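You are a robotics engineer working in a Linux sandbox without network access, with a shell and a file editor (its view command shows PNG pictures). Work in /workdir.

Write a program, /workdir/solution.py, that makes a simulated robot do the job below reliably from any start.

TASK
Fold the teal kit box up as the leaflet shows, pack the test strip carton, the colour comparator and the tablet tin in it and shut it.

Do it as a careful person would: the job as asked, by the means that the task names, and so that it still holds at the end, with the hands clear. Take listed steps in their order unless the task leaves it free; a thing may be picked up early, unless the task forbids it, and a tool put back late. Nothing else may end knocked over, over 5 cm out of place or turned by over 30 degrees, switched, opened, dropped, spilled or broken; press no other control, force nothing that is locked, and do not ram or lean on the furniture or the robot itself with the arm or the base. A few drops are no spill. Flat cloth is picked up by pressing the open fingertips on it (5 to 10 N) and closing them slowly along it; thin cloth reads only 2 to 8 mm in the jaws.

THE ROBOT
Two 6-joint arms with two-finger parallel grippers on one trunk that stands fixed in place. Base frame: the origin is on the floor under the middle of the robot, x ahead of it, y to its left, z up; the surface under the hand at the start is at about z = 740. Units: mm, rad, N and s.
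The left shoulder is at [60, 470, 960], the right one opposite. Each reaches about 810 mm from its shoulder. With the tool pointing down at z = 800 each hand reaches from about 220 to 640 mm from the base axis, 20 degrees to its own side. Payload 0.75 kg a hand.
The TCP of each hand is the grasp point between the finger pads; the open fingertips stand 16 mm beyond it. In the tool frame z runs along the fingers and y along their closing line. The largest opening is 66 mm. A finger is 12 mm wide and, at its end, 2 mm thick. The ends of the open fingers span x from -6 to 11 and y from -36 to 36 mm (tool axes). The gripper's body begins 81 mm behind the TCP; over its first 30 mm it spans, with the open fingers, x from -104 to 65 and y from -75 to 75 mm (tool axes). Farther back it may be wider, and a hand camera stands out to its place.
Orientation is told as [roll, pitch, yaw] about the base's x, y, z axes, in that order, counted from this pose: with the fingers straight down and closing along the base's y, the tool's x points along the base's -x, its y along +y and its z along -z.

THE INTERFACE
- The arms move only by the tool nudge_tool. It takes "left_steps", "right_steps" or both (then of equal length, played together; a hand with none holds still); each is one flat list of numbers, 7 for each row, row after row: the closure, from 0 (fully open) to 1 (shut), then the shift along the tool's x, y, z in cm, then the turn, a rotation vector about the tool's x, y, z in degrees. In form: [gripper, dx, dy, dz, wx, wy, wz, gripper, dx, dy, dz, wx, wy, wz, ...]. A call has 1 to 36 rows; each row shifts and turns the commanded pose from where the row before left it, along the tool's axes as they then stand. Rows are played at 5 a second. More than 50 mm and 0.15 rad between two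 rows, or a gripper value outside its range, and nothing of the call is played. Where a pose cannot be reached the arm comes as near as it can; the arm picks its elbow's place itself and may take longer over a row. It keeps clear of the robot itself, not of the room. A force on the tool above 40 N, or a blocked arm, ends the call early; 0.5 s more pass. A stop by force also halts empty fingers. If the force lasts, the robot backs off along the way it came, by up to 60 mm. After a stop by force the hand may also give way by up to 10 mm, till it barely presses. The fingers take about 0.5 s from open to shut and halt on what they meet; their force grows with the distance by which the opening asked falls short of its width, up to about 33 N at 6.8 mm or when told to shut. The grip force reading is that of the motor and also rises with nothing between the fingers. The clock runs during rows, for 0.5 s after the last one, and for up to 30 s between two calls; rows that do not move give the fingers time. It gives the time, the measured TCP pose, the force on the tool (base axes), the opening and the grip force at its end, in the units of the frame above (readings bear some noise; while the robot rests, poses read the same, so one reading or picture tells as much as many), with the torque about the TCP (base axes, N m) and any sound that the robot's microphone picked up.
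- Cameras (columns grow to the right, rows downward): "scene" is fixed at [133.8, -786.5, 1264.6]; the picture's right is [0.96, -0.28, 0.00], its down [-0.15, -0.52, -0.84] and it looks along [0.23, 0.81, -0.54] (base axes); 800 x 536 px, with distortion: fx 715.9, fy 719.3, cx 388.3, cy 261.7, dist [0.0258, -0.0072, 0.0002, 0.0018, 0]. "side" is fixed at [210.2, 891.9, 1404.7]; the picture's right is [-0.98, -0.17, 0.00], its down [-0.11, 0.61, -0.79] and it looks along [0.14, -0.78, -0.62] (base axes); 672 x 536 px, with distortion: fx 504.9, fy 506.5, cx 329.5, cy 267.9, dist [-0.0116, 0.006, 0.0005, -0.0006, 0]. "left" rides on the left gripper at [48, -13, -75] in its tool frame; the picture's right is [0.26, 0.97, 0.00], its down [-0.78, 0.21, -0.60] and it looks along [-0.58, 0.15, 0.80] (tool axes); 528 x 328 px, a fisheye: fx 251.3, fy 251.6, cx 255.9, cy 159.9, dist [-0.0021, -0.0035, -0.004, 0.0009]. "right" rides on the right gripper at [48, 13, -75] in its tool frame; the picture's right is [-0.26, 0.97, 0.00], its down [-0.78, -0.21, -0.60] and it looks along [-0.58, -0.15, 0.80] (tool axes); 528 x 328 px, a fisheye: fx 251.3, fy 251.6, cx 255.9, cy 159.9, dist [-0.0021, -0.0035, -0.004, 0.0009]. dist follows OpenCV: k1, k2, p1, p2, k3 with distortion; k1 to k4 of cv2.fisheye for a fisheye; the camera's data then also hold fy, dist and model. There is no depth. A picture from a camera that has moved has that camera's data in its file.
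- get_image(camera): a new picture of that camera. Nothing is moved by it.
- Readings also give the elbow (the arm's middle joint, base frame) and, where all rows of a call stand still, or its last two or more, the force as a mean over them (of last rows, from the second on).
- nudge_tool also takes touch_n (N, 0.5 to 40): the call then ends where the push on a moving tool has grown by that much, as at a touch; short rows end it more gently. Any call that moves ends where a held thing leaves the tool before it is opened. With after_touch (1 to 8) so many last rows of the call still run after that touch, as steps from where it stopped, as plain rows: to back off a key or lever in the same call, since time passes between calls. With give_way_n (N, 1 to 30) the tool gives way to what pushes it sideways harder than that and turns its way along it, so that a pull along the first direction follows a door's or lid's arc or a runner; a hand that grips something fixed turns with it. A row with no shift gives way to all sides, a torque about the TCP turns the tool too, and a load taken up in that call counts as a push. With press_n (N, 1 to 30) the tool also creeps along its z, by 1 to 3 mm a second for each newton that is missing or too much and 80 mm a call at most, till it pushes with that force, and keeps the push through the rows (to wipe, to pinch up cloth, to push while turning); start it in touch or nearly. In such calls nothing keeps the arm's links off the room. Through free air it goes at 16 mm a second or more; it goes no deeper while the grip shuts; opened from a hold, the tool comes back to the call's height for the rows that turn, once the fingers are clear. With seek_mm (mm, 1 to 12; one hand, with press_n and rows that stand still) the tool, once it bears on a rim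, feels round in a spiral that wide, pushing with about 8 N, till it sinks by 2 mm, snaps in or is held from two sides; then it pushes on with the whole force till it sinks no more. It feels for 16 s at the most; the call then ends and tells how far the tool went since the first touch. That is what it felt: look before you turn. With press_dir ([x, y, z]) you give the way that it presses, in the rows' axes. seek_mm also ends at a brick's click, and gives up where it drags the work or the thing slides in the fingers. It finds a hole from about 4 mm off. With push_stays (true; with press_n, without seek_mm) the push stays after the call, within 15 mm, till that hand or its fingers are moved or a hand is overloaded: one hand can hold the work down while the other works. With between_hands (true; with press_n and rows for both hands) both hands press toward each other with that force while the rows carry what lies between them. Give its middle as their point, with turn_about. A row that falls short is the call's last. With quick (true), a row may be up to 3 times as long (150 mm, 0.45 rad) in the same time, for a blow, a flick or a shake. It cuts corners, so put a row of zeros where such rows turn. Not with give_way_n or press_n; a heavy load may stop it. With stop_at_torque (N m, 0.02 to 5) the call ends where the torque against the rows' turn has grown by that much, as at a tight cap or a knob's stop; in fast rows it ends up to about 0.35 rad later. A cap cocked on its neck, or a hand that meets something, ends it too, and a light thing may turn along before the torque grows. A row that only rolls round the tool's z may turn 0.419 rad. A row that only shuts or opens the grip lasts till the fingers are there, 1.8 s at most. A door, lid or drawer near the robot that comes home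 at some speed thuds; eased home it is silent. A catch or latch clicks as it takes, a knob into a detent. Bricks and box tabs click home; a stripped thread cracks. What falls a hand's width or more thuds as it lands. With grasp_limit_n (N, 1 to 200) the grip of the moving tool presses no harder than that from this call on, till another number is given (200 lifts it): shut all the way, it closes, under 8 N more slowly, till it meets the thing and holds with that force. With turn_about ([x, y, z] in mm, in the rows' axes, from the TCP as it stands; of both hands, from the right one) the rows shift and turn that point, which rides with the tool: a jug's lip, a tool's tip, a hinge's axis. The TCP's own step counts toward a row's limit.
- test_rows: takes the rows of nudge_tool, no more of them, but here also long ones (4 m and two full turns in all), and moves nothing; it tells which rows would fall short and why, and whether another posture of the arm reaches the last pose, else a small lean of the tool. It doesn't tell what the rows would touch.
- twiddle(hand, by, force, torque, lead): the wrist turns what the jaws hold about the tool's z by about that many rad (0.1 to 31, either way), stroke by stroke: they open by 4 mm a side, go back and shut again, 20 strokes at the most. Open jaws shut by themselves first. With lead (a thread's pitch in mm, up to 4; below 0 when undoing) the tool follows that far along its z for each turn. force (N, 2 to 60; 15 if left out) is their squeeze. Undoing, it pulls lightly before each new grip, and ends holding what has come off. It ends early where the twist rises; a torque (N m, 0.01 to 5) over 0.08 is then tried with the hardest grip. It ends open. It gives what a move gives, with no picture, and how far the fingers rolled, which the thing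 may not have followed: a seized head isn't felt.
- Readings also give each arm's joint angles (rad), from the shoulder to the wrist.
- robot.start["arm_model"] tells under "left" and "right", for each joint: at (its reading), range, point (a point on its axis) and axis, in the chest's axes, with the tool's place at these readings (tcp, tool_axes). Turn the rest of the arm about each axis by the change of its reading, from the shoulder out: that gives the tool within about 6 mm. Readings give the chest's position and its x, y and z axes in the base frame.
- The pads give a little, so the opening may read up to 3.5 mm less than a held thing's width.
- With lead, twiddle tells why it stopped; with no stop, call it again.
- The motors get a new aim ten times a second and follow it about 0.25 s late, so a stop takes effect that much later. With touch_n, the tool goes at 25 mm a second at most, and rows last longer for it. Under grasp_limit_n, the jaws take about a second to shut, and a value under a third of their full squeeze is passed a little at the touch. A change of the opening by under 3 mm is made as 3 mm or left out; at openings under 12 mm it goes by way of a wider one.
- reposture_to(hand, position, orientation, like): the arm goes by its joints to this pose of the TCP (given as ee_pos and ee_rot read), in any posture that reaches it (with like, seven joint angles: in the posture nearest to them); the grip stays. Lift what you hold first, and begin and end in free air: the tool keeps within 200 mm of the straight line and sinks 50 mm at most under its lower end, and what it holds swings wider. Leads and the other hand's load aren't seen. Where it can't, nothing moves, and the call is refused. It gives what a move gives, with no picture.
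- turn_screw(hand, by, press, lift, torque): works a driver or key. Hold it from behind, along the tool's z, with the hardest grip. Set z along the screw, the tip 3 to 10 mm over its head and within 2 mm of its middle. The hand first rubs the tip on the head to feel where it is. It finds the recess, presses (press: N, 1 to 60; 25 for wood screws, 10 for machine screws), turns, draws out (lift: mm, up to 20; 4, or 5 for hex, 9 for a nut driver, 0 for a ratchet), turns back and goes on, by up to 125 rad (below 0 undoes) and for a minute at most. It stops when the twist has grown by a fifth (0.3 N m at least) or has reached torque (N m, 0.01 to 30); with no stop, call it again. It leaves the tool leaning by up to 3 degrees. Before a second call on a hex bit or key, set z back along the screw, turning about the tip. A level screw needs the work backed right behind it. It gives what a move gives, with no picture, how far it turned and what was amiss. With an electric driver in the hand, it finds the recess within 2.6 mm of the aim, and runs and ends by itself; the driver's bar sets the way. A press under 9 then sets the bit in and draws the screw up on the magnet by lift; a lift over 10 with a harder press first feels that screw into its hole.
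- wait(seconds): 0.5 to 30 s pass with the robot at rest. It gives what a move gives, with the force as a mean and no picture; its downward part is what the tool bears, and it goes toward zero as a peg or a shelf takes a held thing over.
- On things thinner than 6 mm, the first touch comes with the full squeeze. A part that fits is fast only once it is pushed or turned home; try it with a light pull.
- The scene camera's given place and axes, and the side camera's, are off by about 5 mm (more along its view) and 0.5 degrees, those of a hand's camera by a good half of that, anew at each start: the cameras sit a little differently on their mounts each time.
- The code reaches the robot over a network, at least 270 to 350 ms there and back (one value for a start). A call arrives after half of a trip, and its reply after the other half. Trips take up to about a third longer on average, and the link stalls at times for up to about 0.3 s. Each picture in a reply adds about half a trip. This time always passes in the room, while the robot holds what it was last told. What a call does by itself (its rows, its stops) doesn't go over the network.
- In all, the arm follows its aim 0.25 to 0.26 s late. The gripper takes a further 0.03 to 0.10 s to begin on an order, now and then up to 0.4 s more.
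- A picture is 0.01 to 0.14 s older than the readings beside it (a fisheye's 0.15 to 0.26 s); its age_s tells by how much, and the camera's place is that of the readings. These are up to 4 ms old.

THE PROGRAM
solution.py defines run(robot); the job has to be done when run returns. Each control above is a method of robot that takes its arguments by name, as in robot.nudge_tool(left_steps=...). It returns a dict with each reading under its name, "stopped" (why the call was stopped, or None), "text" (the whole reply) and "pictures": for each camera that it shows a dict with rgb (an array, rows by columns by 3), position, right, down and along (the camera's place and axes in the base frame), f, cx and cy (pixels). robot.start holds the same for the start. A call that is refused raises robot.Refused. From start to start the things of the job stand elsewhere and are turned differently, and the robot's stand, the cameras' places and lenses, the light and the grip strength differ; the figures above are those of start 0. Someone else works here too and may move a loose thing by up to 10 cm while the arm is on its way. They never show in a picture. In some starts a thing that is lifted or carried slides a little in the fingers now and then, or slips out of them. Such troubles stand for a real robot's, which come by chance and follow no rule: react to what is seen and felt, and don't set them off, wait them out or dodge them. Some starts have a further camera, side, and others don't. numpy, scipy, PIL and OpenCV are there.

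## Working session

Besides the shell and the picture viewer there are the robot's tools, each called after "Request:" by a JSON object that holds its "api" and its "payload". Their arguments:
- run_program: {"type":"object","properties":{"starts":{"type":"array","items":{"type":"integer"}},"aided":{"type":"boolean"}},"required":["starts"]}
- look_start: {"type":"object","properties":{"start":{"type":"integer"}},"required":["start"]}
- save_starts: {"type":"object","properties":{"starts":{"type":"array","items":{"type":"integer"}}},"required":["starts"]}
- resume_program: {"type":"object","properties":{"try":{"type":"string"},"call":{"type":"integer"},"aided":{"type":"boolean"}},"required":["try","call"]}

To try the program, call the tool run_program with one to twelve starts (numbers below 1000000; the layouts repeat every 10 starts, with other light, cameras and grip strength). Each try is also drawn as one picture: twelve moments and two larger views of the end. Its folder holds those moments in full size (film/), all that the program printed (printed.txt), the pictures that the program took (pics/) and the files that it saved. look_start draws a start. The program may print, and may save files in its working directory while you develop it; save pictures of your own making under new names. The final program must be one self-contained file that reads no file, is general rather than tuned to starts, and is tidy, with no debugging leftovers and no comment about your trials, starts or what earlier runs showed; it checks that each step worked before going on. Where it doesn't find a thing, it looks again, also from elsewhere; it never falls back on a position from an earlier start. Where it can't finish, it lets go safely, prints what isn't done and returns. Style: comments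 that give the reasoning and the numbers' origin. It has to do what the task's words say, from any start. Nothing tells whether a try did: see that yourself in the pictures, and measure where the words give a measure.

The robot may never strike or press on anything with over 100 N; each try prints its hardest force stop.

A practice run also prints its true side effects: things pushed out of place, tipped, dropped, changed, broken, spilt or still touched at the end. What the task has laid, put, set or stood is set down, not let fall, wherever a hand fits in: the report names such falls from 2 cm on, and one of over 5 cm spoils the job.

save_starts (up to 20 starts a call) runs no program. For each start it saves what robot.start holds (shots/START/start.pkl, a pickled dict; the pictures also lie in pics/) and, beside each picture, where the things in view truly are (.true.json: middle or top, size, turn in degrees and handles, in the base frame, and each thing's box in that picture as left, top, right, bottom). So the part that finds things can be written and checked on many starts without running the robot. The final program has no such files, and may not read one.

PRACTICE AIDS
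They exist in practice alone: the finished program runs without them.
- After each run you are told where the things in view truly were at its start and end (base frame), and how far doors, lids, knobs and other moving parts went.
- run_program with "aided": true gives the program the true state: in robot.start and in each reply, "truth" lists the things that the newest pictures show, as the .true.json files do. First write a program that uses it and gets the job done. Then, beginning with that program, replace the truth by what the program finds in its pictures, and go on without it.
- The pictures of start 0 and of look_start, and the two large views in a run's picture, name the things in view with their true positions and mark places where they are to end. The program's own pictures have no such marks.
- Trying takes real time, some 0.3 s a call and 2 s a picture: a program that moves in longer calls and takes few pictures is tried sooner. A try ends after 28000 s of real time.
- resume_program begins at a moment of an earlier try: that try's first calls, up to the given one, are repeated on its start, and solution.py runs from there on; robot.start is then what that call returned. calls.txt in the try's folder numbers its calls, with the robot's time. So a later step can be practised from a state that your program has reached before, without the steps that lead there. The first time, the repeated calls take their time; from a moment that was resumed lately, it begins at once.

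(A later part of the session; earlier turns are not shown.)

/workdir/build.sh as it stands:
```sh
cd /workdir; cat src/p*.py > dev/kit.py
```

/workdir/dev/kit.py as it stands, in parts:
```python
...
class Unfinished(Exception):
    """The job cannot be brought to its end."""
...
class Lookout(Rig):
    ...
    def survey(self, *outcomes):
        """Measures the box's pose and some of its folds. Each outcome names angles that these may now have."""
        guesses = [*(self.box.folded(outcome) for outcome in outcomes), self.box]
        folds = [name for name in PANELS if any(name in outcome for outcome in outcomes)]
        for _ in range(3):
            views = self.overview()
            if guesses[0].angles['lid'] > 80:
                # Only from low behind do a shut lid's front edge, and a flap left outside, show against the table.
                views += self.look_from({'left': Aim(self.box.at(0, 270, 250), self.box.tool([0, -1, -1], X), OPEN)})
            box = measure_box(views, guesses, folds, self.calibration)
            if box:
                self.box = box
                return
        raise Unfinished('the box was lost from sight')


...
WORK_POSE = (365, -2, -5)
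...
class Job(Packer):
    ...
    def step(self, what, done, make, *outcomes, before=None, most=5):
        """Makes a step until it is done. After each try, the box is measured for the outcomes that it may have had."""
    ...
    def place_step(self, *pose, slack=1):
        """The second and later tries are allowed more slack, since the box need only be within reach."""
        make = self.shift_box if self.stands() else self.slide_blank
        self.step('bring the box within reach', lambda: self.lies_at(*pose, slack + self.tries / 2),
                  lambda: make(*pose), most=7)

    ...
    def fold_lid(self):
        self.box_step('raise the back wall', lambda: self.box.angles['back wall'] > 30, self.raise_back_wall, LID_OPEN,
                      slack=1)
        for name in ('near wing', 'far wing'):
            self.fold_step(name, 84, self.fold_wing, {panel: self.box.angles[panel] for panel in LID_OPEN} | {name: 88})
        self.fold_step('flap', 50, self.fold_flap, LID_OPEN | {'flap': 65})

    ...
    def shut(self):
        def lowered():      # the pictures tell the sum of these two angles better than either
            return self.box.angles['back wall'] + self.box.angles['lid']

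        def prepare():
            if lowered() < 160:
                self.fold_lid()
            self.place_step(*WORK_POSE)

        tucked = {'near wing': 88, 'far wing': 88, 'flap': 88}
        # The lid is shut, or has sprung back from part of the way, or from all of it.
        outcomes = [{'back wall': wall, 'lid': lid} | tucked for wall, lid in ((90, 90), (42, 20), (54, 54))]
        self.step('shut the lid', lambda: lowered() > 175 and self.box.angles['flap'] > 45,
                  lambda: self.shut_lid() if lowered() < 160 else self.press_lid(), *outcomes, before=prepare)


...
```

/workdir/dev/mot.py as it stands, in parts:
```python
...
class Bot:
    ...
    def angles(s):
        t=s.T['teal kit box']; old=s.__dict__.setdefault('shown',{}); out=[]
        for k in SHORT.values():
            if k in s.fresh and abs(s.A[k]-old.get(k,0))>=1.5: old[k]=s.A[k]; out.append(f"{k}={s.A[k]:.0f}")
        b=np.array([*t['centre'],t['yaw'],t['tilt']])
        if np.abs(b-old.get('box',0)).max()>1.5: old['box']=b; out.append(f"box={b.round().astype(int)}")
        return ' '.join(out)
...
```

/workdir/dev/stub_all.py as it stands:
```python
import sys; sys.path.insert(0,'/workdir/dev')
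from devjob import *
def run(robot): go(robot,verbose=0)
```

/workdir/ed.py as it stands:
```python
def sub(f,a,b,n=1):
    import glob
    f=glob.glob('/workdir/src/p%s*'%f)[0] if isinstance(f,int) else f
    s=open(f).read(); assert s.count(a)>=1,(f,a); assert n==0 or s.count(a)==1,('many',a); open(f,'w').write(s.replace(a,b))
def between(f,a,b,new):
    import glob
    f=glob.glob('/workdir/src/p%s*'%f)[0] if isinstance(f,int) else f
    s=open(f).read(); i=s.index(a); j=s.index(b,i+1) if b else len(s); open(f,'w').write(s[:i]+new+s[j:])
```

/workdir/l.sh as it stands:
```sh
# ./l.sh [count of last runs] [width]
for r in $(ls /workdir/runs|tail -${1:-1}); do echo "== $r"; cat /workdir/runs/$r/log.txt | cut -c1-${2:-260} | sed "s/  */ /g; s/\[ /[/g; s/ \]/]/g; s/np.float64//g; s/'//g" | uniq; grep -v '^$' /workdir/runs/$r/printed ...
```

Request:
{"api": "resume_program", "payload": {"try": "069_start38", "call": 537, "aided": true}}

```text
start 38: the program ran to its end; ended at 1783 s after 133 calls; force stops 0; side effects: none; picture: runs/074_start38/film.png
truly, at the start (base frame, mm): teal kit box middle [429.0, -91.0, 741.0], turned -1.0 degrees; test strip carton middle [409.0, -470.0, 750.0], turned -64.0 degrees; teal kit box inside top [429.0, -89.0, 743.0], turned -1.0 degrees; colour comparator middle [606.0, 281.0, 751.0], turned 107.0 degrees; tablet tin middle [365.0, -339.0, 750.0], turned 180.0 degrees; teal kit box inner wall middle [426.0, -258.0, 741.0], turned to -0.0 degrees (shut 90.0, open 0.0); teal kit box wall top middle [426.0, -229.0, 741.0], turned to -0.0 degrees (shut 90.0, open 0.0); teal kit box left back ear middle [304.0, 20.0, 741.0], turned to 0.0 degrees (shut 90.0, open 0.0); teal kit box front wall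 middle [427.0, -199.0, 741.0], turned to -0.0 degrees (shut 90.0, open 0.0); teal kit box left side middle [301.0, -88.0, 741.0], turned to 0.0 degrees (shut 90.0, open 0.0); teal kit box left lid wing middle [317.0, 126.0, 741.0], turned to 0.0 degrees (shut 90.0, open 0.0); teal kit box left front ear middle [299.0, -195.0, 741.0], turned to -0.0 degrees (shut 90.0, open 0.0); teal kit box back wall middle [432.0, 18.0, 741.0], turned to -0.0 degrees (shut 90.0, open 0.0); teal kit box right front ear middle [555.0, -201.0, 741.0], turned to -0.0 degrees (shut 90.0, open 0.0); teal kit box lid middle [434.0, 121.0, 741.0], turned to 0.0 degrees (shut 90.0, open 0.0); teal kit box lid flap middle [436.0, 219.0, 741.0], turned to 0.0 degrees (shut 90.0, open 0.0)
truly, at the end (base frame, mm): teal kit box middle [404.0, 76.0, 741.0], turned 2.0 degrees; test strip carton middle [438.0, 45.0, 753.0], turned 2.0 degrees; teal kit box inside top [404.0, 78.0, 743.0], turned 2.0 degrees; colour comparator middle [440.0, 107.0, 754.0], turned -178.0 degrees; tablet tin middle [347.0, 68.0, 753.0], turned -169.0 degrees; teal kit box lid flap middle [402.0, 144.0, 950.0], turned to 5.9 degrees (shut 90.0, open 0.0); teal kit box lid middle [401.0, 172.0, 856.0], turned to 55.5 degrees (shut 90.0, open 0.0); teal kit box right lid wing middle [500.0, 154.0, 854.0], turned to 85.9 degrees (shut 90.0, open 0.0); teal kit box left lid wing middle [304.0, 148.0, 854.0], turned to 87.1 degrees (shut 90.0, open 0.0); teal kit box wall top middle [406.0, -3.0, 795.0], turned to 89.9 degrees (shut 90.0, open 0.0); teal kit box front wall middle [406.0, -6.0, 768.0], turned to 89.5 degrees (shut 90.0, open 0.0); teal kit box back wall middle [401.0, 175.0, 762.0], turned to 49.6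 degrees (shut 90.0, open 0.0); teal kit box right back ear middle [474.0, 157.0, 768.0], turned to 88.4 degrees (shut 90.0, open 0.0); teal kit box left back ear middle [329.0, 154.0, 768.0], turned to 86.7 degrees (shut 90.0, open 0.0); teal kit box left side middle [302.0, 73.0, 768.0], turned to 89.5 degrees (shut 90.0, open 0.0); teal kit box right side middle [506.0, 79.0, 768.0], turned to 89.5 degrees (shut 90.0, open 0.0)
truly, parts that move: teal kit box inner wall turns from 90 (shut) to 0 (open) degrees: -0 at the start, -0 to 90.5 on the way, 89.3 at the end; teal kit box wall top turns from 90 (shut) to 0 (open) degrees: -0 at the start, -0 to 90.1 on the way, 89.9 at the end; teal kit box left back ear turns from 90 (shut) to 0 (open) degrees: 0 at the start, 0 to 90 on the way, 86.7 at the end; teal kit box front wall turns from 90 (shut) to 0 (open) degrees: -0 at the start, -0 to 89.6 on the way, 89.5 at the end; teal kit box left side turns from 90 (shut) to 0 (open) degrees: 0 at the start, 0 to 89.5 on the way, 89.5 at the end; teal kit box left lid wing turns from 90 (shut) to 0 (open) degrees: 0 at the start, 0 to 88 on the way, 87.1 at the end; teal kit box left front ear turns from 90 (shut) to 0 (open) degrees: -0 at the start, -0 to 89.6 on the way, 89.6 at the end; teal kit box back wall turns from 90 (shut) to 0 (open) degrees: -0 at the start, -0 to 90.5 on the way, 49.6 at the end
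```

```bash
cd /workdir && ./l.sh
```

```text
== 074_start38
551 survey 365,1,-6 err 0,0,0 
572 before press 
576 pressed FL=-50
587 survey 369,-16,-3 err 0,-1,0 BW=83/84 LID=65/65 LW=110/88 RW=112/88 FL=-2/-5
590 MARK s t=1615
592 UNMOVED? 0.13
592 LET GO Setback(the box has been moved)
600 survey 378,-11,-2 err -1,-1,0 BW=84/85 LID=70/70 LW=110/88 RW=112/88 FL=-6/-6
603 MARK s t=1645
604 MOVED teal kit box 10,7,0 to 387,-5,741 -1
604 MOVED test strip carton 10,7,0 to 419,-32,753 -1
604 MOVED colour comparator 9,8,0 to 424,28,754 179
605 UNMOVED? 0.18
605 LET GO Setback(the box has been moved)
613 survey 388,-4,0 err -1,-1,1 BW=83/84 LID=68/67 LW=110/88 RW=112/88 FL=-3/-6
616 MARK s t=1675
617 MOVED teal kit box 11,6,0 to 398,1,741 1
617 MOVED test strip carton 11,6,0 to 431,-25,753 1
617 MOVED colour comparator 10,7,0 to 434,35,754 -179
618 UNMOVED? 0.17
618 LET GO Setback(the box has been moved)
626 survey 398,2,1 err -1,-1,0 LW=110/88 RW=112/88
628 UNMOVED? 0.24
628 LET GO Setback(the box has been moved)
636 survey 400,14,1 err -1,0,0 LW=110/88 RW=112/88
637 MOVED teal kit box 5,54,0 to 404,66,741 2
637 MOVED test strip carton 5,52,0 to 437,37,753 2
637 MOVED colour comparator 4,52,0 to 439,98,754 -178
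637 MOVED tablet tin 5,50,0 to 346,60,753 -169
638 UNMOVED? 0.11
638 LET GO Setback(the box has been moved)
646 survey 404,94,2 err -1,16,0 BW=83/50 LID=68/56 LW=110/87 RW=112/86 FL=-3/6
648 UNMOVED? 0.35
648 LET GO Setback(the box has been moved)
649 NOTE right hand out of reach, approached as far as the arm can row 13 (row 13: the arm is stretched; short by 12.0 mm and 0.0 rad)
SURVEY LOST
the box was lost from sight
END IW=89 WT=90 LBE=87 FW=90 LS=90 LW=87 LFE=90 BW=50 RFE=90 LID=56 FL=6 RW=86 RS=90 RBE=88
cpu hard {}
cpu 20 calls 670
```

View /workdir/runs/074_start38/film.png

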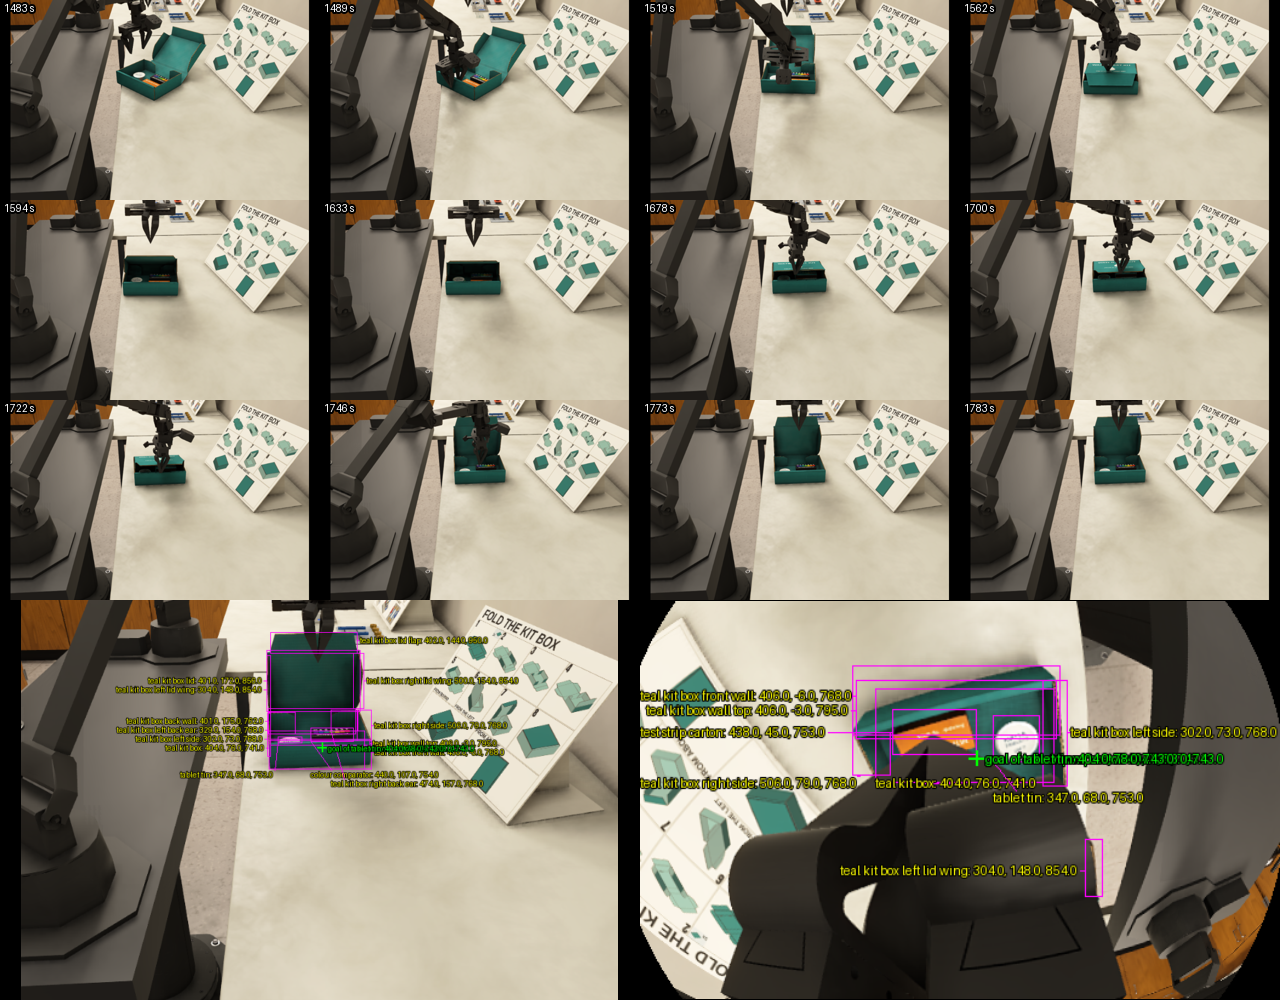

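```bash
cd /workdir && cat runs/071_start38/log.txt | cut -c1-200; grep -h "survey.*LID=[89][0-9]/" runs/06[0-9]_*/log.txt | cut -c1-120 | tail -30
```

```text
551 survey 365,1,-6 err 0,0,0 
551 SHUT try
558 1283 
560 1285 
562 1286 
564 1287 
566 1290 
568 1291 
576 CUT 
576 LET GO Setback('cut')
585 survey 370,2,-5 err -2,0,0 BW=51/50 LID=41/42 LW=88/87 RW=86/86 FL=67/66
585 SHUT try
592 1279 
594 1291 
604 CUT 
604 LET GO Setback('cut')
613 survey 369,2,-5 err -2,0,0 BW=100/86 LID=63/79 LW=111/88 RW=92/88 FL=62/93
625 survey 371,2,-5 err 0,-1,0 BW=86/88 LID=90/92 LW=107/88 RW=86/88 FL=63/88
  RETRIED shut the lid 3
END IW=90 WT=90 LBE=89 FW=90 LS=89 LW=88 LFE=90 BW=88 RFE=90 LID=92 FL=88 RW=88 RS=89 RBE=89
cpu hard {}
cpu 17 calls 625
569 survey 368,0,-7 err 1,0,0 BW=90/88 LID=88/92 LW=76/88 RW=106/88 FL=71/87
589 survey 367,-6,-5 err 1,-1,0 BW=91/88 LID=88/92 LW=82/88 RW=98/88 FL=73/87
676 survey 373,-5,-5 err 1,0,0 WT=84/92 BW=90/88 LID=88/92 LW=88/88 RW=99/88 FL=72/86
665 survey 367,-1,-6 err 1,0,0 BW=87/88 LID=90/92 LW=81/88 RW=107/88 FL=67/86
611 survey 363,1,-7 err 2,1,0 BW=98/88 LID=81/92 LW=79/88 RW=111/88 FL=83/86
602 survey 364,-2,-6 err 0,0,0 BW=91/88 LID=87/92 LW=82/88 RW=110/88 FL=72/88
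696 survey 365,-7,-7 err 2,0,1 BW=99/88 LID=80/94 LW=77/88 RW=109/88 FL=85/86
624 survey 368,-4,-5 err 1,0,1 BW=91/88 LID=88/92 LW=76/88 RW=109/88 FL=103/86
584 survey 369,-6,-6 err 0,-1,0 BW=86/88 LID=90/92 LW=71/88 RW=86/88 FL=66/86
573 survey 367,-5,-6 err 1,2,0 BW=98/88 LID=81/92 LW=74/88 RW=114/88 FL=83/86
```

```bash
cd /workdir && python3 - <<'E'
from ed import *
sub(7,"""            if lowered() < 160:
                self.fold_lid()
            self.place_step(*WORK_POSE)
""","""            if lowered() < 115:     # farther over, the lid leaves no room to take the box by its front wall
                self.fold_lid()
                self.place_step(*WORK_POSE)
            elif lowered() < 160 and self.box.angles['flap'] < 45:
                raise Unfinished('the flap has stayed outside')
""")
sub(7,"""        # The lid is shut, or has sprung back from part of the way, or from all of it.
""","""        # The lid is shut, or has sprung back from part of the way, or from all of it. It stays beyond 160
        # degrees only where its flap is tucked in.
""")
sub(7,"""        self.step('shut the lid', lambda: lowered() > 175 and self.box.angles['flap'] > 45,
""","""        self.step('shut the lid', lambda: lowered() > 175,
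""")
sub(4,"""                # Only from low behind do a shut lid's front edge, and a flap left outside, show against the table.
""","""                # Only from low behind does a shut lid's front edge show against the table.
""")
E
sh build.sh; tail -36 dev/kit.py; cp dev/stub_all.py solution.py
```

```text
            if all(map(self.is_inside, SLOTS)):
                return
        raise Unfinished('could not pack the items')

    def shut(self):
        def lowered():      # the pictures tell the sum of these two angles better than either
            return self.box.angles['back wall'] + self.box.angles['lid']

        def prepare():
            if lowered() < 115:     # farther over, the lid leaves no room to take the box by its front wall
                self.fold_lid()
                self.place_step(*WORK_POSE)
            elif lowered() < 160 and self.box.angles['flap'] < 45:
                raise Unfinished('the flap has stayed outside')

        tucked = {'near wing': 88, 'far wing': 88, 'flap': 88}
        # The lid is shut, or has sprung back from part of the way, or from all of it. It stays beyond 160
        # degrees only where its flap is tucked in.
        outcomes = [{'back wall': wall, 'lid': lid} | tucked for wall, lid in ((90, 90), (42, 20), (54, 54))]
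        self.step('shut the lid', lambda: lowered() > 175,
                  lambda: self.shut_lid() if lowered() < 160 else self.press_lid(), *outcomes, before=prepare)


def run(robot):
    job = Job(robot)
    stages = [('find the blank', job.calibrate), ('clear room for it', job.clear_table),
              ('fold the sides', job.fold_sides), ('fold the ears', job.fold_ears),
              ('fold the front wall', job.fold_front), ('fold the lid', job.fold_lid),
              ('pack the items', job.pack_items), ('shut the box', job.shut)]
    for done, (_, stage) in enumerate(stages):
        try:
            stage()
        except (Setback, Unfinished, robot.Refused) as trouble:
            job.let_go()
            print(f"Not done: {', '.join(what for what, _ in stages[done:])} ({trouble}).")
            return
```

Request:
{"api": "run_program", "payload": {"starts": [48,51,52,53,54,55,56,57,59,50], "aided": true}}

```text
start 48: the program ran to its end; ended at 1608 s after 591 calls; force stops 0; side effects: none; picture: runs/075_start48/film.png
truly, at the start (base frame, mm): teal kit box middle [429.0, -91.0, 741.0], turned -1.0 degrees; test strip carton middle [409.0, -470.0, 750.0], turned -64.0 degrees; teal kit box inside top [429.0, -89.0, 743.0], turned -1.0 degrees; colour comparator middle [606.0, 281.0, 751.0], turned 107.0 degrees; tablet tin middle [365.0, -339.0, 750.0], turned 180.0 degrees; teal kit box left back ear middle [304.0, 20.0, 741.0], turned to 0.0 degrees (shut 90.0, open 0.0); teal kit box left lid wing middle [317.0, 126.0, 741.0], turned to 0.0 degrees (shut 90.0, open 0.0); teal kit box back wall middle [432.0, 18.0, 741.0], turned to -0.0 degrees (shut 90.0, open 0.0); teal kit box lid middle [434.0, 121.0, 741.0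], turned to 0.0 degrees (shut 90.0, open 0.0); teal kit box inner wall middle [426.0, -258.0, 741.0], turned to -0.0 degrees (shut 90.0, open 0.0); teal kit box wall top middle [426.0, -229.0, 741.0], turned to -0.0 degrees (shut 90.0, open 0.0); teal kit box left front ear middle [299.0, -195.0, 741.0], turned to -0.0 degrees (shut 90.0, open 0.0); teal kit box front wall middle [427.0, -199.0, 741.0], turned to -0.0 degrees (shut 90.0, open 0.0); teal kit box left side middle [301.0, -88.0, 741.0], turned to 0.0 degrees (shut 90.0, open 0.0); teal kit box lid flap middle [436.0, 219.0, 741.0], turned to 0.0 degrees (shut 90.0, open 0.0); teal kit box right lid wing middle [552.0, 121.0, 741.0], turned to 0.0 degrees (shut 90.0, open 0.0)
truly, at the end (base frame, mm): teal kit box middle [364.0, -11.0, 741.0], turned -6.0 degrees; test strip carton middle [396.0, -37.0, 753.0], turned -5.0 degrees; teal kit box inside top [364.0, -9.0, 743.0], turned -6.0 degrees; colour comparator middle [405.0, 21.0, 754.0], turned 175.0 degrees; tablet tin middle [313.0, -2.0, 753.0], turned -179.0 degrees; teal kit box wall top middle [356.0, -89.0, 795.0], turned to 89.2 degrees (shut 90.0, open 0.0); teal kit box front wall middle [355.0, -92.0, 768.0], turned to 89.5 degrees (shut 90.0, open 0.0); teal kit box inner wall middle [356.0, -85.0, 769.0], turned to 91.2 degrees (shut 90.0, open 0.0); teal kit box lid flap middle [357.0, -81.0, 766.0], turned to 83.7 degrees (shut 90.0, open 0.0); teal kit box right front ear middle [428.0, -96.0, 768.0], turned to 89.6 degrees (shut 90.0, open 0.0); teal kit box left front ear middle [284.0, -81.0, 768.0], turned to 89.6 degrees (shut 90.0, open 0.0); teal kit box lid middle [364.0, -4.0, 791.0], turned to 94.7 degrees (shut 90.0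, open 0.0); teal kit box right lid wing middle [461.0, -16.0, 771.0], turned to 88.1 degrees (shut 90.0, open 0.0); teal kit box right side middle [465.0, -21.0, 768.0], turned to 89.7 degrees (shut 90.0, open 0.0); teal kit box left lid wing middle [267.0, 4.0, 771.0], turned to 88.1 degrees (shut 90.0, open 0.0); teal kit box left side middle [262.0, 0.0, 768.0], turned to 89.7 degrees (shut 90.0, open 0.0)
truly, parts that move: teal kit box left back ear turns from 90 (shut) to 0 (open) degrees: 0 at the start, -3.7 to 144.7 on the way, 89.5 at the end; teal kit box left lid wing turns from 90 (shut) to 0 (open) degrees: 0 at the start, 0 to 146 on the way, 88.1 at the end; teal kit box back wall turns from 90 (shut) to 0 (open) degrees: -0 at the start, -1.5 to 90.5 on the way, 87.7 at the end; teal kit box lid turns from 90 (shut) to 0 (open) degrees: 0 at the start, -6.9 to 94.7 on the way, 94.7 at the end; teal kit box inner wall turns from 90 (shut) to 0 (open) degrees: -0 at the start, -0 to 109.2 on the way, 91.2 at the end; teal kit box wall top turns from 90 (shut) to 0 (open) degrees: -0 at the start, -0 to 100.9 on the way, 89.2 at the end; teal kit box left front ear turns from 90 (shut) to 0 (open) degrees: -0 at the start, -3.7 to 144.5 on the way, 89.6 at the end; teal kit box front wall turns from 90 (shut) to 0 (open) degrees: -0 at the start, -0 to 90.9 on the way, 89.5 at the end

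start 51: the program ran to its end; ended at 1691 s after 615 calls; force stops 0; side effects: none; picture: runs/075_start51/film.png
truly, at the start (base frame, mm): teal kit box middle [410.0, -64.0, 741.0], turned 30.0 degrees; test strip carton middle [358.0, -438.0, 750.0], turned 83.0 degrees; teal kit box inside top [409.0, -62.0, 743.0], turned 30.0 degrees; colour comparator middle [447.0, 292.0, 751.0], turned -91.0 degrees; tablet tin middle [485.0, -324.0, 750.0], turned 111.0 degrees; teal kit box left front ear middle [354.0, -221.0, 741.0], turned to -0.0 degrees (shut 90.0, open 0.0); teal kit box left side middle [299.0, -129.0, 741.0], turned to 0.0 degrees (shut 90.0, open 0.0); teal kit box front wall middle [465.0, -157.0, 741.0], turned to -0.0 degrees (shut 90.0, open 0.0); teal kit box wall top middle [480.0, -183.0, 741.0], turned to -0.0 degrees (shut 90.0, open 0.0); teal kit box inner wall middle [495.0, -208.0, 741.0], turned to -0.0 degrees (shut 90.0, open 0.0); teal kit box back wall middle [355.0, 30.0, 741.0], turned to -0.0 degrees (shut 90.0, open 0.0); teal kit box left back ear middle [245.0, -36.0, 741.0], turned to 0.0 degrees (shut 90.0, open 0.0); teal kit box lid middle [303.0, 119.0, 741.0], turned to -0.0 degrees (shut 90.0, open 0.0); teal kit box left lid wing middle [200.0, 62.0, 741.0], turned to 0.0 degrees (shut 90.0, open 0.0); teal kit box right front ear middle [575.0, -92.0, 741.0], turned to -0.0 degrees (shut 90.0, open 0.0); teal kit box lid flap middle [253.0, 203.0, 741.0], turned to 0.0 degrees (shut 90.0, open 0.0)
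truly, at the end (base frame, mm): teal kit box middle [367.0, -4.0, 741.0], turned -5.0 degrees; test strip carton middle [397.0, -34.0, 753.0], turned -4.0 degrees; teal kit box inside top [367.0, -3.0, 743.0], turned -5.0 degrees; colour comparator middle [407.0, 23.0, 754.0], turned -5.0 degrees; tablet tin middle [316.0, -1.0, 753.0], turned 113.0 degrees; teal kit box wall top middle [360.0, -83.0, 794.0], turned to 91.0 degrees (shut 90.0, open 0.0); teal kit box front wall middle [360.0, -86.0, 768.0], turned to 89.5 degrees (shut 90.0, open 0.0); teal kit box inner wall middle [360.0, -79.0, 768.0], turned to 89.4 degrees (shut 90.0, open 0.0); teal kit box lid flap middle [361.0, -75.0, 766.0], turned to 83.9 degrees (shut 90.0, open 0.0); teal kit box right front ear middle [432.0, -89.0, 768.0], turned to 89.6 degrees (shut 90.0, open 0.0); teal kit box left front ear middle [288.0, -76.0, 768.0], turned to 89.6 degrees (shut 90.0, open 0.0); teal kit box lid middle [368.0, 3.0, 791.0], turned to 94.5 degrees (shut 90.0, open 0.0); teal kit box right lid wing middle [465.0, -9.0, 771.0], turned to 88.1 degrees (shut 90.0, open 0.0); teal kit box right side middle [469.0, -14.0, 768.0], turned to 89.7 degrees (shut 90.0, open 0.0); teal kit box left lid wing middle [270.0, 9.0, 771.0], turned to 88.1 degrees (shut 90.0, open 0.0); teal kit box left side middle [266.0, 5.0, 768.0], turned to 89.7 degrees (shut 90.0, open 0.0)
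truly, parts that move: teal kit box left front ear turns from 90 (shut) to 0 (open) degrees: -0 at the start, -3.4 to 145.8 on the way, 89.6 at the end; teal kit box left side turns from 90 (shut) to 0 (open) degrees: 0 at the start, 0 to 136.3 on the way, 89.7 at the end; teal kit box front wall turns from 90 (shut) to 0 (open) degrees: -0 at the start, -0.1 to 90.9 on the way, 89.5 at the end; teal kit box wall top turns from 90 (shut) to 0 (open) degrees: -0 at the start, -0 to 107.9 on the way, 91 at the end; teal kit box inner wall turns from 90 (shut) to 0 (open) degrees: -0 at the start, -0 to 109.8 on the way, 89.4 at the end; teal kit box back wall turns from 90 (shut) to 0 (open) degrees: -0 at the start, -0.4 to 90.5 on the way, 87.7 at the end; teal kit box left back ear turns from 90 (shut) to 0 (open) degrees: 0 at the start, -3.4 to 143.6 on the way, 89.5 at the end; teal kit box lid turns from 90 (shut) to 0 (open) degrees: -0 at the start, -11 to 94.5 on the way, 94.5 at the end

start 52: the program ran to its end; ended at 1636 s after 609 calls; force stops 0; side effects: none; picture: runs/075_start52/film.png
truly, at the start (base frame, mm): teal kit box middle [346.0, -6.0, 741.0], turned 5.0 degrees; test strip carton middle [358.0, -247.0, 750.0], turned -178.0 degrees; teal kit box inside top [346.0, -4.0, 743.0], turned 5.0 degrees; colour comparator middle [433.0, 404.0, 751.0], turned 116.0 degrees; tablet tin middle [469.0, -274.0, 750.0], turned 74.0 degrees; teal kit box lid middle [328.0, 205.0, 741.0], turned to 0.0 degrees (shut 90.0, open 0.0); teal kit box right lid wing middle [445.0, 218.0, 741.0], turned to 0.0 degrees (shut 90.0, open 0.0); teal kit box back wall middle [337.0, 102.0, 741.0], turned to -0.0 degrees (shut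 90.0, open 0.0); teal kit box right back ear middle [465.0, 112.0, 741.0], turned to 0.0 degrees (shut 90.0, open 0.0); teal kit box lid flap middle [320.0, 303.0, 741.0], turned to 0.0 degrees (shut 90.0, open 0.0); teal kit box left lid wing middle [211.0, 198.0, 741.0], turned to 0.0 degrees (shut 90.0, open 0.0); teal kit box inner wall middle [360.0, -173.0, 741.0], turned to -0.0 degrees (shut 90.0, open 0.0); teal kit box wall top middle [358.0, -144.0, 741.0], turned to -0.0 degrees (shut 90.0, open 0.0); teal kit box left back ear middle [209.0, 90.0, 741.0], turned to 0.0 degrees (shut 90.0, open 0.0); teal kit box front wall middle [355.0, -114.0, 741.0], turned to -0.0 degrees (shut 90.0, open 0.0); teal kit box right side middle [474.0, 5.0, 741.0], turned to 0.0 degrees (shut 90.0, open 0.0)
truly, at the end (base frame, mm): teal kit box middle [367.0, -1.0, 741.0], turned -5.0 degrees; test strip carton middle [403.0, -31.0, 753.0], turned 175.0 degrees; teal kit box inside top [368.0, 1.0, 743.0], turned -5.0 degrees; colour comparator middle [403.0, 31.0, 754.0], turned 175.0 degrees; tablet tin middle [315.0, 2.0, 753.0], turned 75.0 degrees; teal kit box wall top middle [361.0, -79.0, 795.0], turned to 90.1 degrees (shut 90.0, open 0.0); teal kit box lid flap middle [361.0, -71.0, 773.0], turned to 86.5 degrees (shut 90.0, open 0.0); teal kit box front wall middle [360.0, -82.0, 768.0], turned to 89.5 degrees (shut 90.0, open 0.0); teal kit box inner wall middle [361.0, -76.0, 768.0], turned to 90.4 degrees (shut 90.0, open 0.0); teal kit box right front ear middle [433.0, -85.0, 768.0], turned to 89.6 degrees (shut 90.0, open 0.0); teal kit box left front ear middle [288.0, -73.0, 768.0], turned to 89.6 degrees (shut 90.0, open 0.0); teal kit box lid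 middle [368.0, 6.0, 795.0], turned to 92.0 degrees (shut 90.0, open 0.0); teal kit box right lid wing middle [465.0, -6.0, 775.0], turned to 87.9 degrees (shut 90.0, open 0.0); teal kit box right side middle [469.0, -10.0, 768.0], turned to 89.3 degrees (shut 90.0, open 0.0); teal kit box left lid wing middle [270.0, 11.0, 775.0], turned to 87.9 degrees (shut 90.0, open 0.0); teal kit box left side middle [266.0, 8.0, 768.0], turned to 89.3 degrees (shut 90.0, open 0.0)
truly, parts that move: teal kit box lid turns from 90 (shut) to 0 (open) degrees: 0 at the start, -9 to 92 on the way, 92 at the end; teal kit box right lid wing turns from 90 (shut) to 0 (open) degrees: 0 at the start, 0 to 145.1 on the way, 87.9 at the end; teal kit box back wall turns from 90 (shut) to 0 (open) degrees: -0 at the start, -0.5 to 90.5 on the way, 87.6 at the end; teal kit box right back ear turns from 90 (shut) to 0 (open) degrees: 0 at the start, -0.5 to 149.3 on the way, 89.5 at the end; teal kit box lid flap turns from 90 (shut) to 0 (open) degrees: 0 at the start, -22.3 to 110.2 on the way, 86.5 at the end; teal kit box left lid wing turns from 90 (shut) to 0 (open) degrees: 0 at the start, 0 to 147.4 on the way, 87.9 at the end; teal kit box inner wall turns from 90 (shut) to 0 (open) degrees: -0 at the start, -0 to 109.3 on the way, 90.4 at the end; teal kit box wall top turns from 90 (shut) to 0 (open) degrees: -0 at the start, -0 to 100.6 on the way, 90.1 at the end

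start 53: the program ran to its end; ended at 1725 s after 630 calls; force stops 0; side effects: none; picture: runs/075_start53/film.png
truly, at the start (base frame, mm): teal kit box middle [451.0, 79.0, 741.0], turned 11.0 degrees; test strip carton middle [594.0, -320.0, 750.0], turned -121.0 degrees; teal kit box inside top [451.0, 81.0, 743.0], turned 11.0 degrees; colour comparator middle [417.0, 489.0, 751.0], turned -21.0 degrees; tablet tin middle [535.0, -223.0, 750.0], turned -105.0 degrees; teal kit box left back ear middle [305.0, 159.0, 741.0], turned to 0.0 degrees (shut 90.0, open 0.0); teal kit box left side middle [326.0, 54.0, 741.0], turned to 0.0 degrees (shut 90.0, open 0.0); teal kit box back wall middle [430.0, 185.0, 741.0], turned to -0.0 degrees (shut 90.0, open 0.0); teal kit box left lid wing middle [294.0, 266.0, 741.0], turned to 0.0 degrees (shut 90.0, open 0.0); teal kit box left front ear middle [347.0, -52.0, 741.0], turned to -0.0 degrees (shut 90.0, open 0.0); teal kit box lid middle [410.0, 286.0, 741.0], turned to 0.0 degrees (shut 90.0, open 0.0); teal kit box front wall middle [473.0, -27.0, 741.0], turned to -0.0 degrees (shut 90.0, open 0.0); teal kit box right back ear middle [556.0, 210.0, 741.0], turned to 0.0 degrees (shut 90.0, open 0.0); teal kit box lid flap middle [390.0, 383.0, 741.0], turned to 0.0 degrees (shut 90.0, open 0.0); teal kit box wall top middle [479.0, -57.0, 741.0], turned to -0.0 degrees (shut 90.0, open 0.0); teal kit box inner wall middle [484.0, -85.0, 741.0], turned to -0.0 degrees (shut 90.0, open 0.0)
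truly, at the end (base frame, mm): teal kit box middle [363.0, -4.0, 741.0], turned -6.0 degrees; test strip carton middle [393.0, -33.0, 753.0], turned 174.0 degrees; teal kit box inside top [364.0, -3.0, 743.0], turned -6.0 degrees; colour comparator middle [405.0, 23.0, 754.0], turned -6.0 degrees; tablet tin middle [312.0, 3.0, 753.0], turned -105.0 degrees; teal kit box wall top middle [355.0, -82.0, 794.0], turned to 90.8 degrees (shut 90.0, open 0.0); teal kit box lid flap middle [356.0, -74.0, 773.0], turned to 87.3 degrees (shut 90.0, open 0.0); teal kit box front wall middle [354.0, -86.0, 768.0], turned to 89.5 degrees (shut 90.0, open 0.0); teal kit box inner wall middle [355.0, -79.0, 768.0], turned to 88.7 degrees (shut 90.0, open 0.0); teal kit box right front ear middle [427.0, -90.0, 768.0], turned to 89.6 degrees (shut 90.0, open 0.0); teal kit box left front ear middle [283.0, -74.0, 768.0], turned to 89.6 degrees (shut 90.0, open 0.0); teal kit box lid middle [364.0, 3.0, 795.0], turned to 92.1 degrees (shut 90.0, open 0.0); teal kit box right lid wing middle [461.0, -11.0, 775.0], turned to 88.1 degrees (shut 90.0, open 0.0); teal kit box right side middle [465.0, -15.0, 768.0], turned to 89.4 degrees (shut 90.0, open 0.0); teal kit box left lid wing middle [267.0, 10.0, 775.0], turned to 88.0 degrees (shut 90.0, open 0.0); teal kit box left side middle [262.0, 7.0, 768.0], turned to 89.4 degrees (shut 90.0, open 0.0)
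truly, parts that move: teal kit box left back ear turns from 90 (shut) to 0 (open) degrees: 0 at the start, -0.1 to 147.9 on the way, 89.4 at the end; teal kit box left side turns from 90 (shut) to 0 (open) degrees: 0 at the start, 0 to 133.7 on the way, 89.4 at the end; teal kit box back wall turns from 90 (shut) to 0 (open) degrees: -0 at the start, -0.2 to 90.5 on the way, 87.6 at the end; teal kit box left lid wing turns from 90 (shut) to 0 (open) degrees: 0 at the start, 0 to 146.8 on the way, 88 at the end; teal kit box left front ear turns from 90 (shut) to 0 (open) degrees: -0 at the start, -1.1 to 146.5 on the way, 89.6 at the end; teal kit box lid turns from 90 (shut) to 0 (open) degrees: 0 at the start, -6.1 to 92.1 on the way, 92.1 at the end; teal kit box front wall turns from 90 (shut) to 0 (open) degrees: -0 at the start, -0 to 90.4 on the way, 89.5 at the end; teal kit box right back ear turns from 90 (shut) to 0 (open) degrees: 0 at the start, -0.7 to 149.1 on the way, 89.4 at the end

start 54: the program ran to its end; ended at 1593 s after 604 calls; force stops 0; side effects: none; picture: runs/075_start54/film.png
truly, at the start (base frame, mm): teal kit box middle [376.0, -27.0, 741.0], turned -6.0 degrees; test strip carton middle [318.0, -272.0, 750.0], turned -11.0 degrees; teal kit box inside top [376.0, -26.0, 743.0], turned -6.0 degrees; colour comparator middle [326.0, 389.0, 751.0], turned 124.0 degrees; tablet tin middle [527.0, -296.0, 750.0], turned 23.0 degrees; teal kit box back wall middle [387.0, 80.0, 741.0], turned to -0.0 degrees (shut 90.0, open 0.0); teal kit box left back ear middle [259.0, 92.0, 741.0], turned to 0.0 degrees (shut 90.0, open 0.0); teal kit box lid middle [397.0, 183.0, 741.0], turned to 0.0 degrees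 (shut 90.0, open 0.0); teal kit box left side middle [248.0, -15.0, 741.0], turned to 0.0 degrees (shut 90.0, open 0.0); teal kit box left lid wing middle [280.0, 198.0, 741.0], turned to 0.0 degrees (shut 90.0, open 0.0); teal kit box right back ear middle [514.0, 67.0, 741.0], turned to 0.0 degrees (shut 90.0, open 0.0); teal kit box inner wall middle [359.0, -194.0, 741.0], turned to -0.0 degrees (shut 90.0, open 0.0); teal kit box right side middle [503.0, -40.0, 741.0], turned to 0.0 degrees (shut 90.0, open 0.0); teal kit box wall top middle [362.0, -165.0, 741.0], turned to -0.0 degrees (shut 90.0, open 0.0); teal kit box right lid wing middle [514.0, 174.0, 741.0], turned to 0.0 degrees (shut 90.0, open 0.0); teal kit box front wall middle [365.0, -135.0, 741.0], turned to -0.0 degrees (shut 90.0, open 0.0)
truly, at the end (base frame, mm): teal kit box middle [370.0, -8.0, 741.0], turned -5.0 degrees; test strip carton middle [400.0, -36.0, 753.0], turned -5.0 degrees; teal kit box inside top [370.0, -6.0, 743.0], turned -5.0 degrees; colour comparator middle [411.0, 20.0, 754.0], turned 174.0 degrees; tablet tin middle [320.0, -2.0, 753.0], turned 23.0 degrees; teal kit box wall top middle [363.0, -86.0, 795.0], turned to 89.9 degrees (shut 90.0, open 0.0); teal kit box front wall middle [363.0, -89.0, 768.0], turned to 89.5 degrees (shut 90.0, open 0.0); teal kit box inner wall middle [363.0, -82.0, 768.0], turned to 89.4 degrees (shut 90.0, open 0.0); teal kit box lid flap middle [364.0, -77.0, 766.0], turned to 85.1 degrees (shut 90.0, open 0.0); teal kit box right front ear middle [435.0, -92.0, 768.0], turned to 89.6 degrees (shut 90.0, open 0.0); teal kit box left front ear middle [291.0, -79.0, 768.0], turned to 89.6 degrees (shut 90.0, open 0.0); teal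 kit box lid middle [371.0, 0.0, 792.0], turned to 94.4 degrees (shut 90.0, open 0.0); teal kit box right lid wing middle [468.0, -12.0, 771.0], turned to 88.1 degrees (shut 90.0, open 0.0); teal kit box right side middle [472.0, -17.0, 768.0], turned to 89.6 degrees (shut 90.0, open 0.0); teal kit box left lid wing middle [273.0, 6.0, 771.0], turned to 88.0 degrees (shut 90.0, open 0.0); teal kit box left side middle [269.0, 2.0, 768.0], turned to 89.6 degrees (shut 90.0, open 0.0)
truly, parts that move: teal kit box back wall turns from 90 (shut) to 0 (open) degrees: -0 at the start, -0.1 to 90.5 on the way, 87.7 at the end; teal kit box left back ear turns from 90 (shut) to 0 (open) degrees: 0 at the start, -3 to 146.4 on the way, 89.5 at the end; teal kit box lid turns from 90 (shut) to 0 (open) degrees: 0 at the start, -8.3 to 94.4 on the way, 94.4 at the end; teal kit box left side turns from 90 (shut) to 0 (open) degrees: 0 at the start, 0 to 136 on the way, 89.6 at the end; teal kit box left lid wing turns from 90 (shut) to 0 (open) degrees: 0 at the start, 0 to 146.3 on the way, 88 at the end; teal kit box right back ear turns from 90 (shut) to 0 (open) degrees: 0 at the start, -1 to 149.1 on the way, 89.5 at the end; teal kit box inner wall turns from 90 (shut) to 0 (open) degrees: -0 at the start, -0.8 to 109.5 on the way, 89.4 at the end; teal kit box right side turns from 90 (shut) to 0 (open) degrees: 0 at the start, 0 to 134.8 on the way, 89.6 at the end

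start 55: the program ran to its end; ended at 1620 s after 604 calls; force stops 0; side effects: none; picture: runs/075_start55/film.png
truly, at the start (base frame, mm): teal kit box middle [428.0, 2.0, 741.0], turned 22.0 degrees; test strip carton middle [418.0, -370.0, 750.0], turned 155.0 degrees; teal kit box inside top [428.0, 4.0, 743.0], turned 22.0 degrees; colour comparator middle [411.0, 429.0, 751.0], turned 11.0 degrees; tablet tin middle [570.0, -250.0, 750.0], turned 2.0 degrees; teal kit box back wall middle [387.0, 102.0, 741.0], turned to -0.0 degrees (shut 90.0, open 0.0); teal kit box lid middle [348.0, 197.0, 741.0], turned to -0.0 degrees (shut 90.0, open 0.0); teal kit box left front ear middle [351.0, -146.0, 741.0], turned to -0.0 degrees (shut 90.0, open 0.0); teal kit box left back ear middle [269.0, 53.0, 741.0], turned to 0.0 degrees (shut 90.0, open 0.0); teal kit box left lid wing middle [238.0, 156.0, 741.0], turned to 0.0 degrees (shut 90.0, open 0.0); teal kit box left side middle [310.0, -47.0, 741.0], turned to 0.0 degrees (shut 90.0, open 0.0); teal kit box lid flap middle [311.0, 289.0, 741.0], turned to 0.0 degrees (shut 90.0, open 0.0); teal kit box front wall middle [470.0, -98.0, 741.0], turned to -0.0 degrees (shut 90.0, open 0.0); teal kit box wall top middle [481.0, -126.0, 741.0], turned to -0.0 degrees (shut 90.0, open 0.0); teal kit box right lid wing middle [456.0, 245.0, 741.0], turned to 0.0 degrees (shut 90.0, open 0.0); teal kit box right back ear middle [506.0, 150.0, 741.0], turned to 0.0 degrees (shut 90.0, open 0.0)
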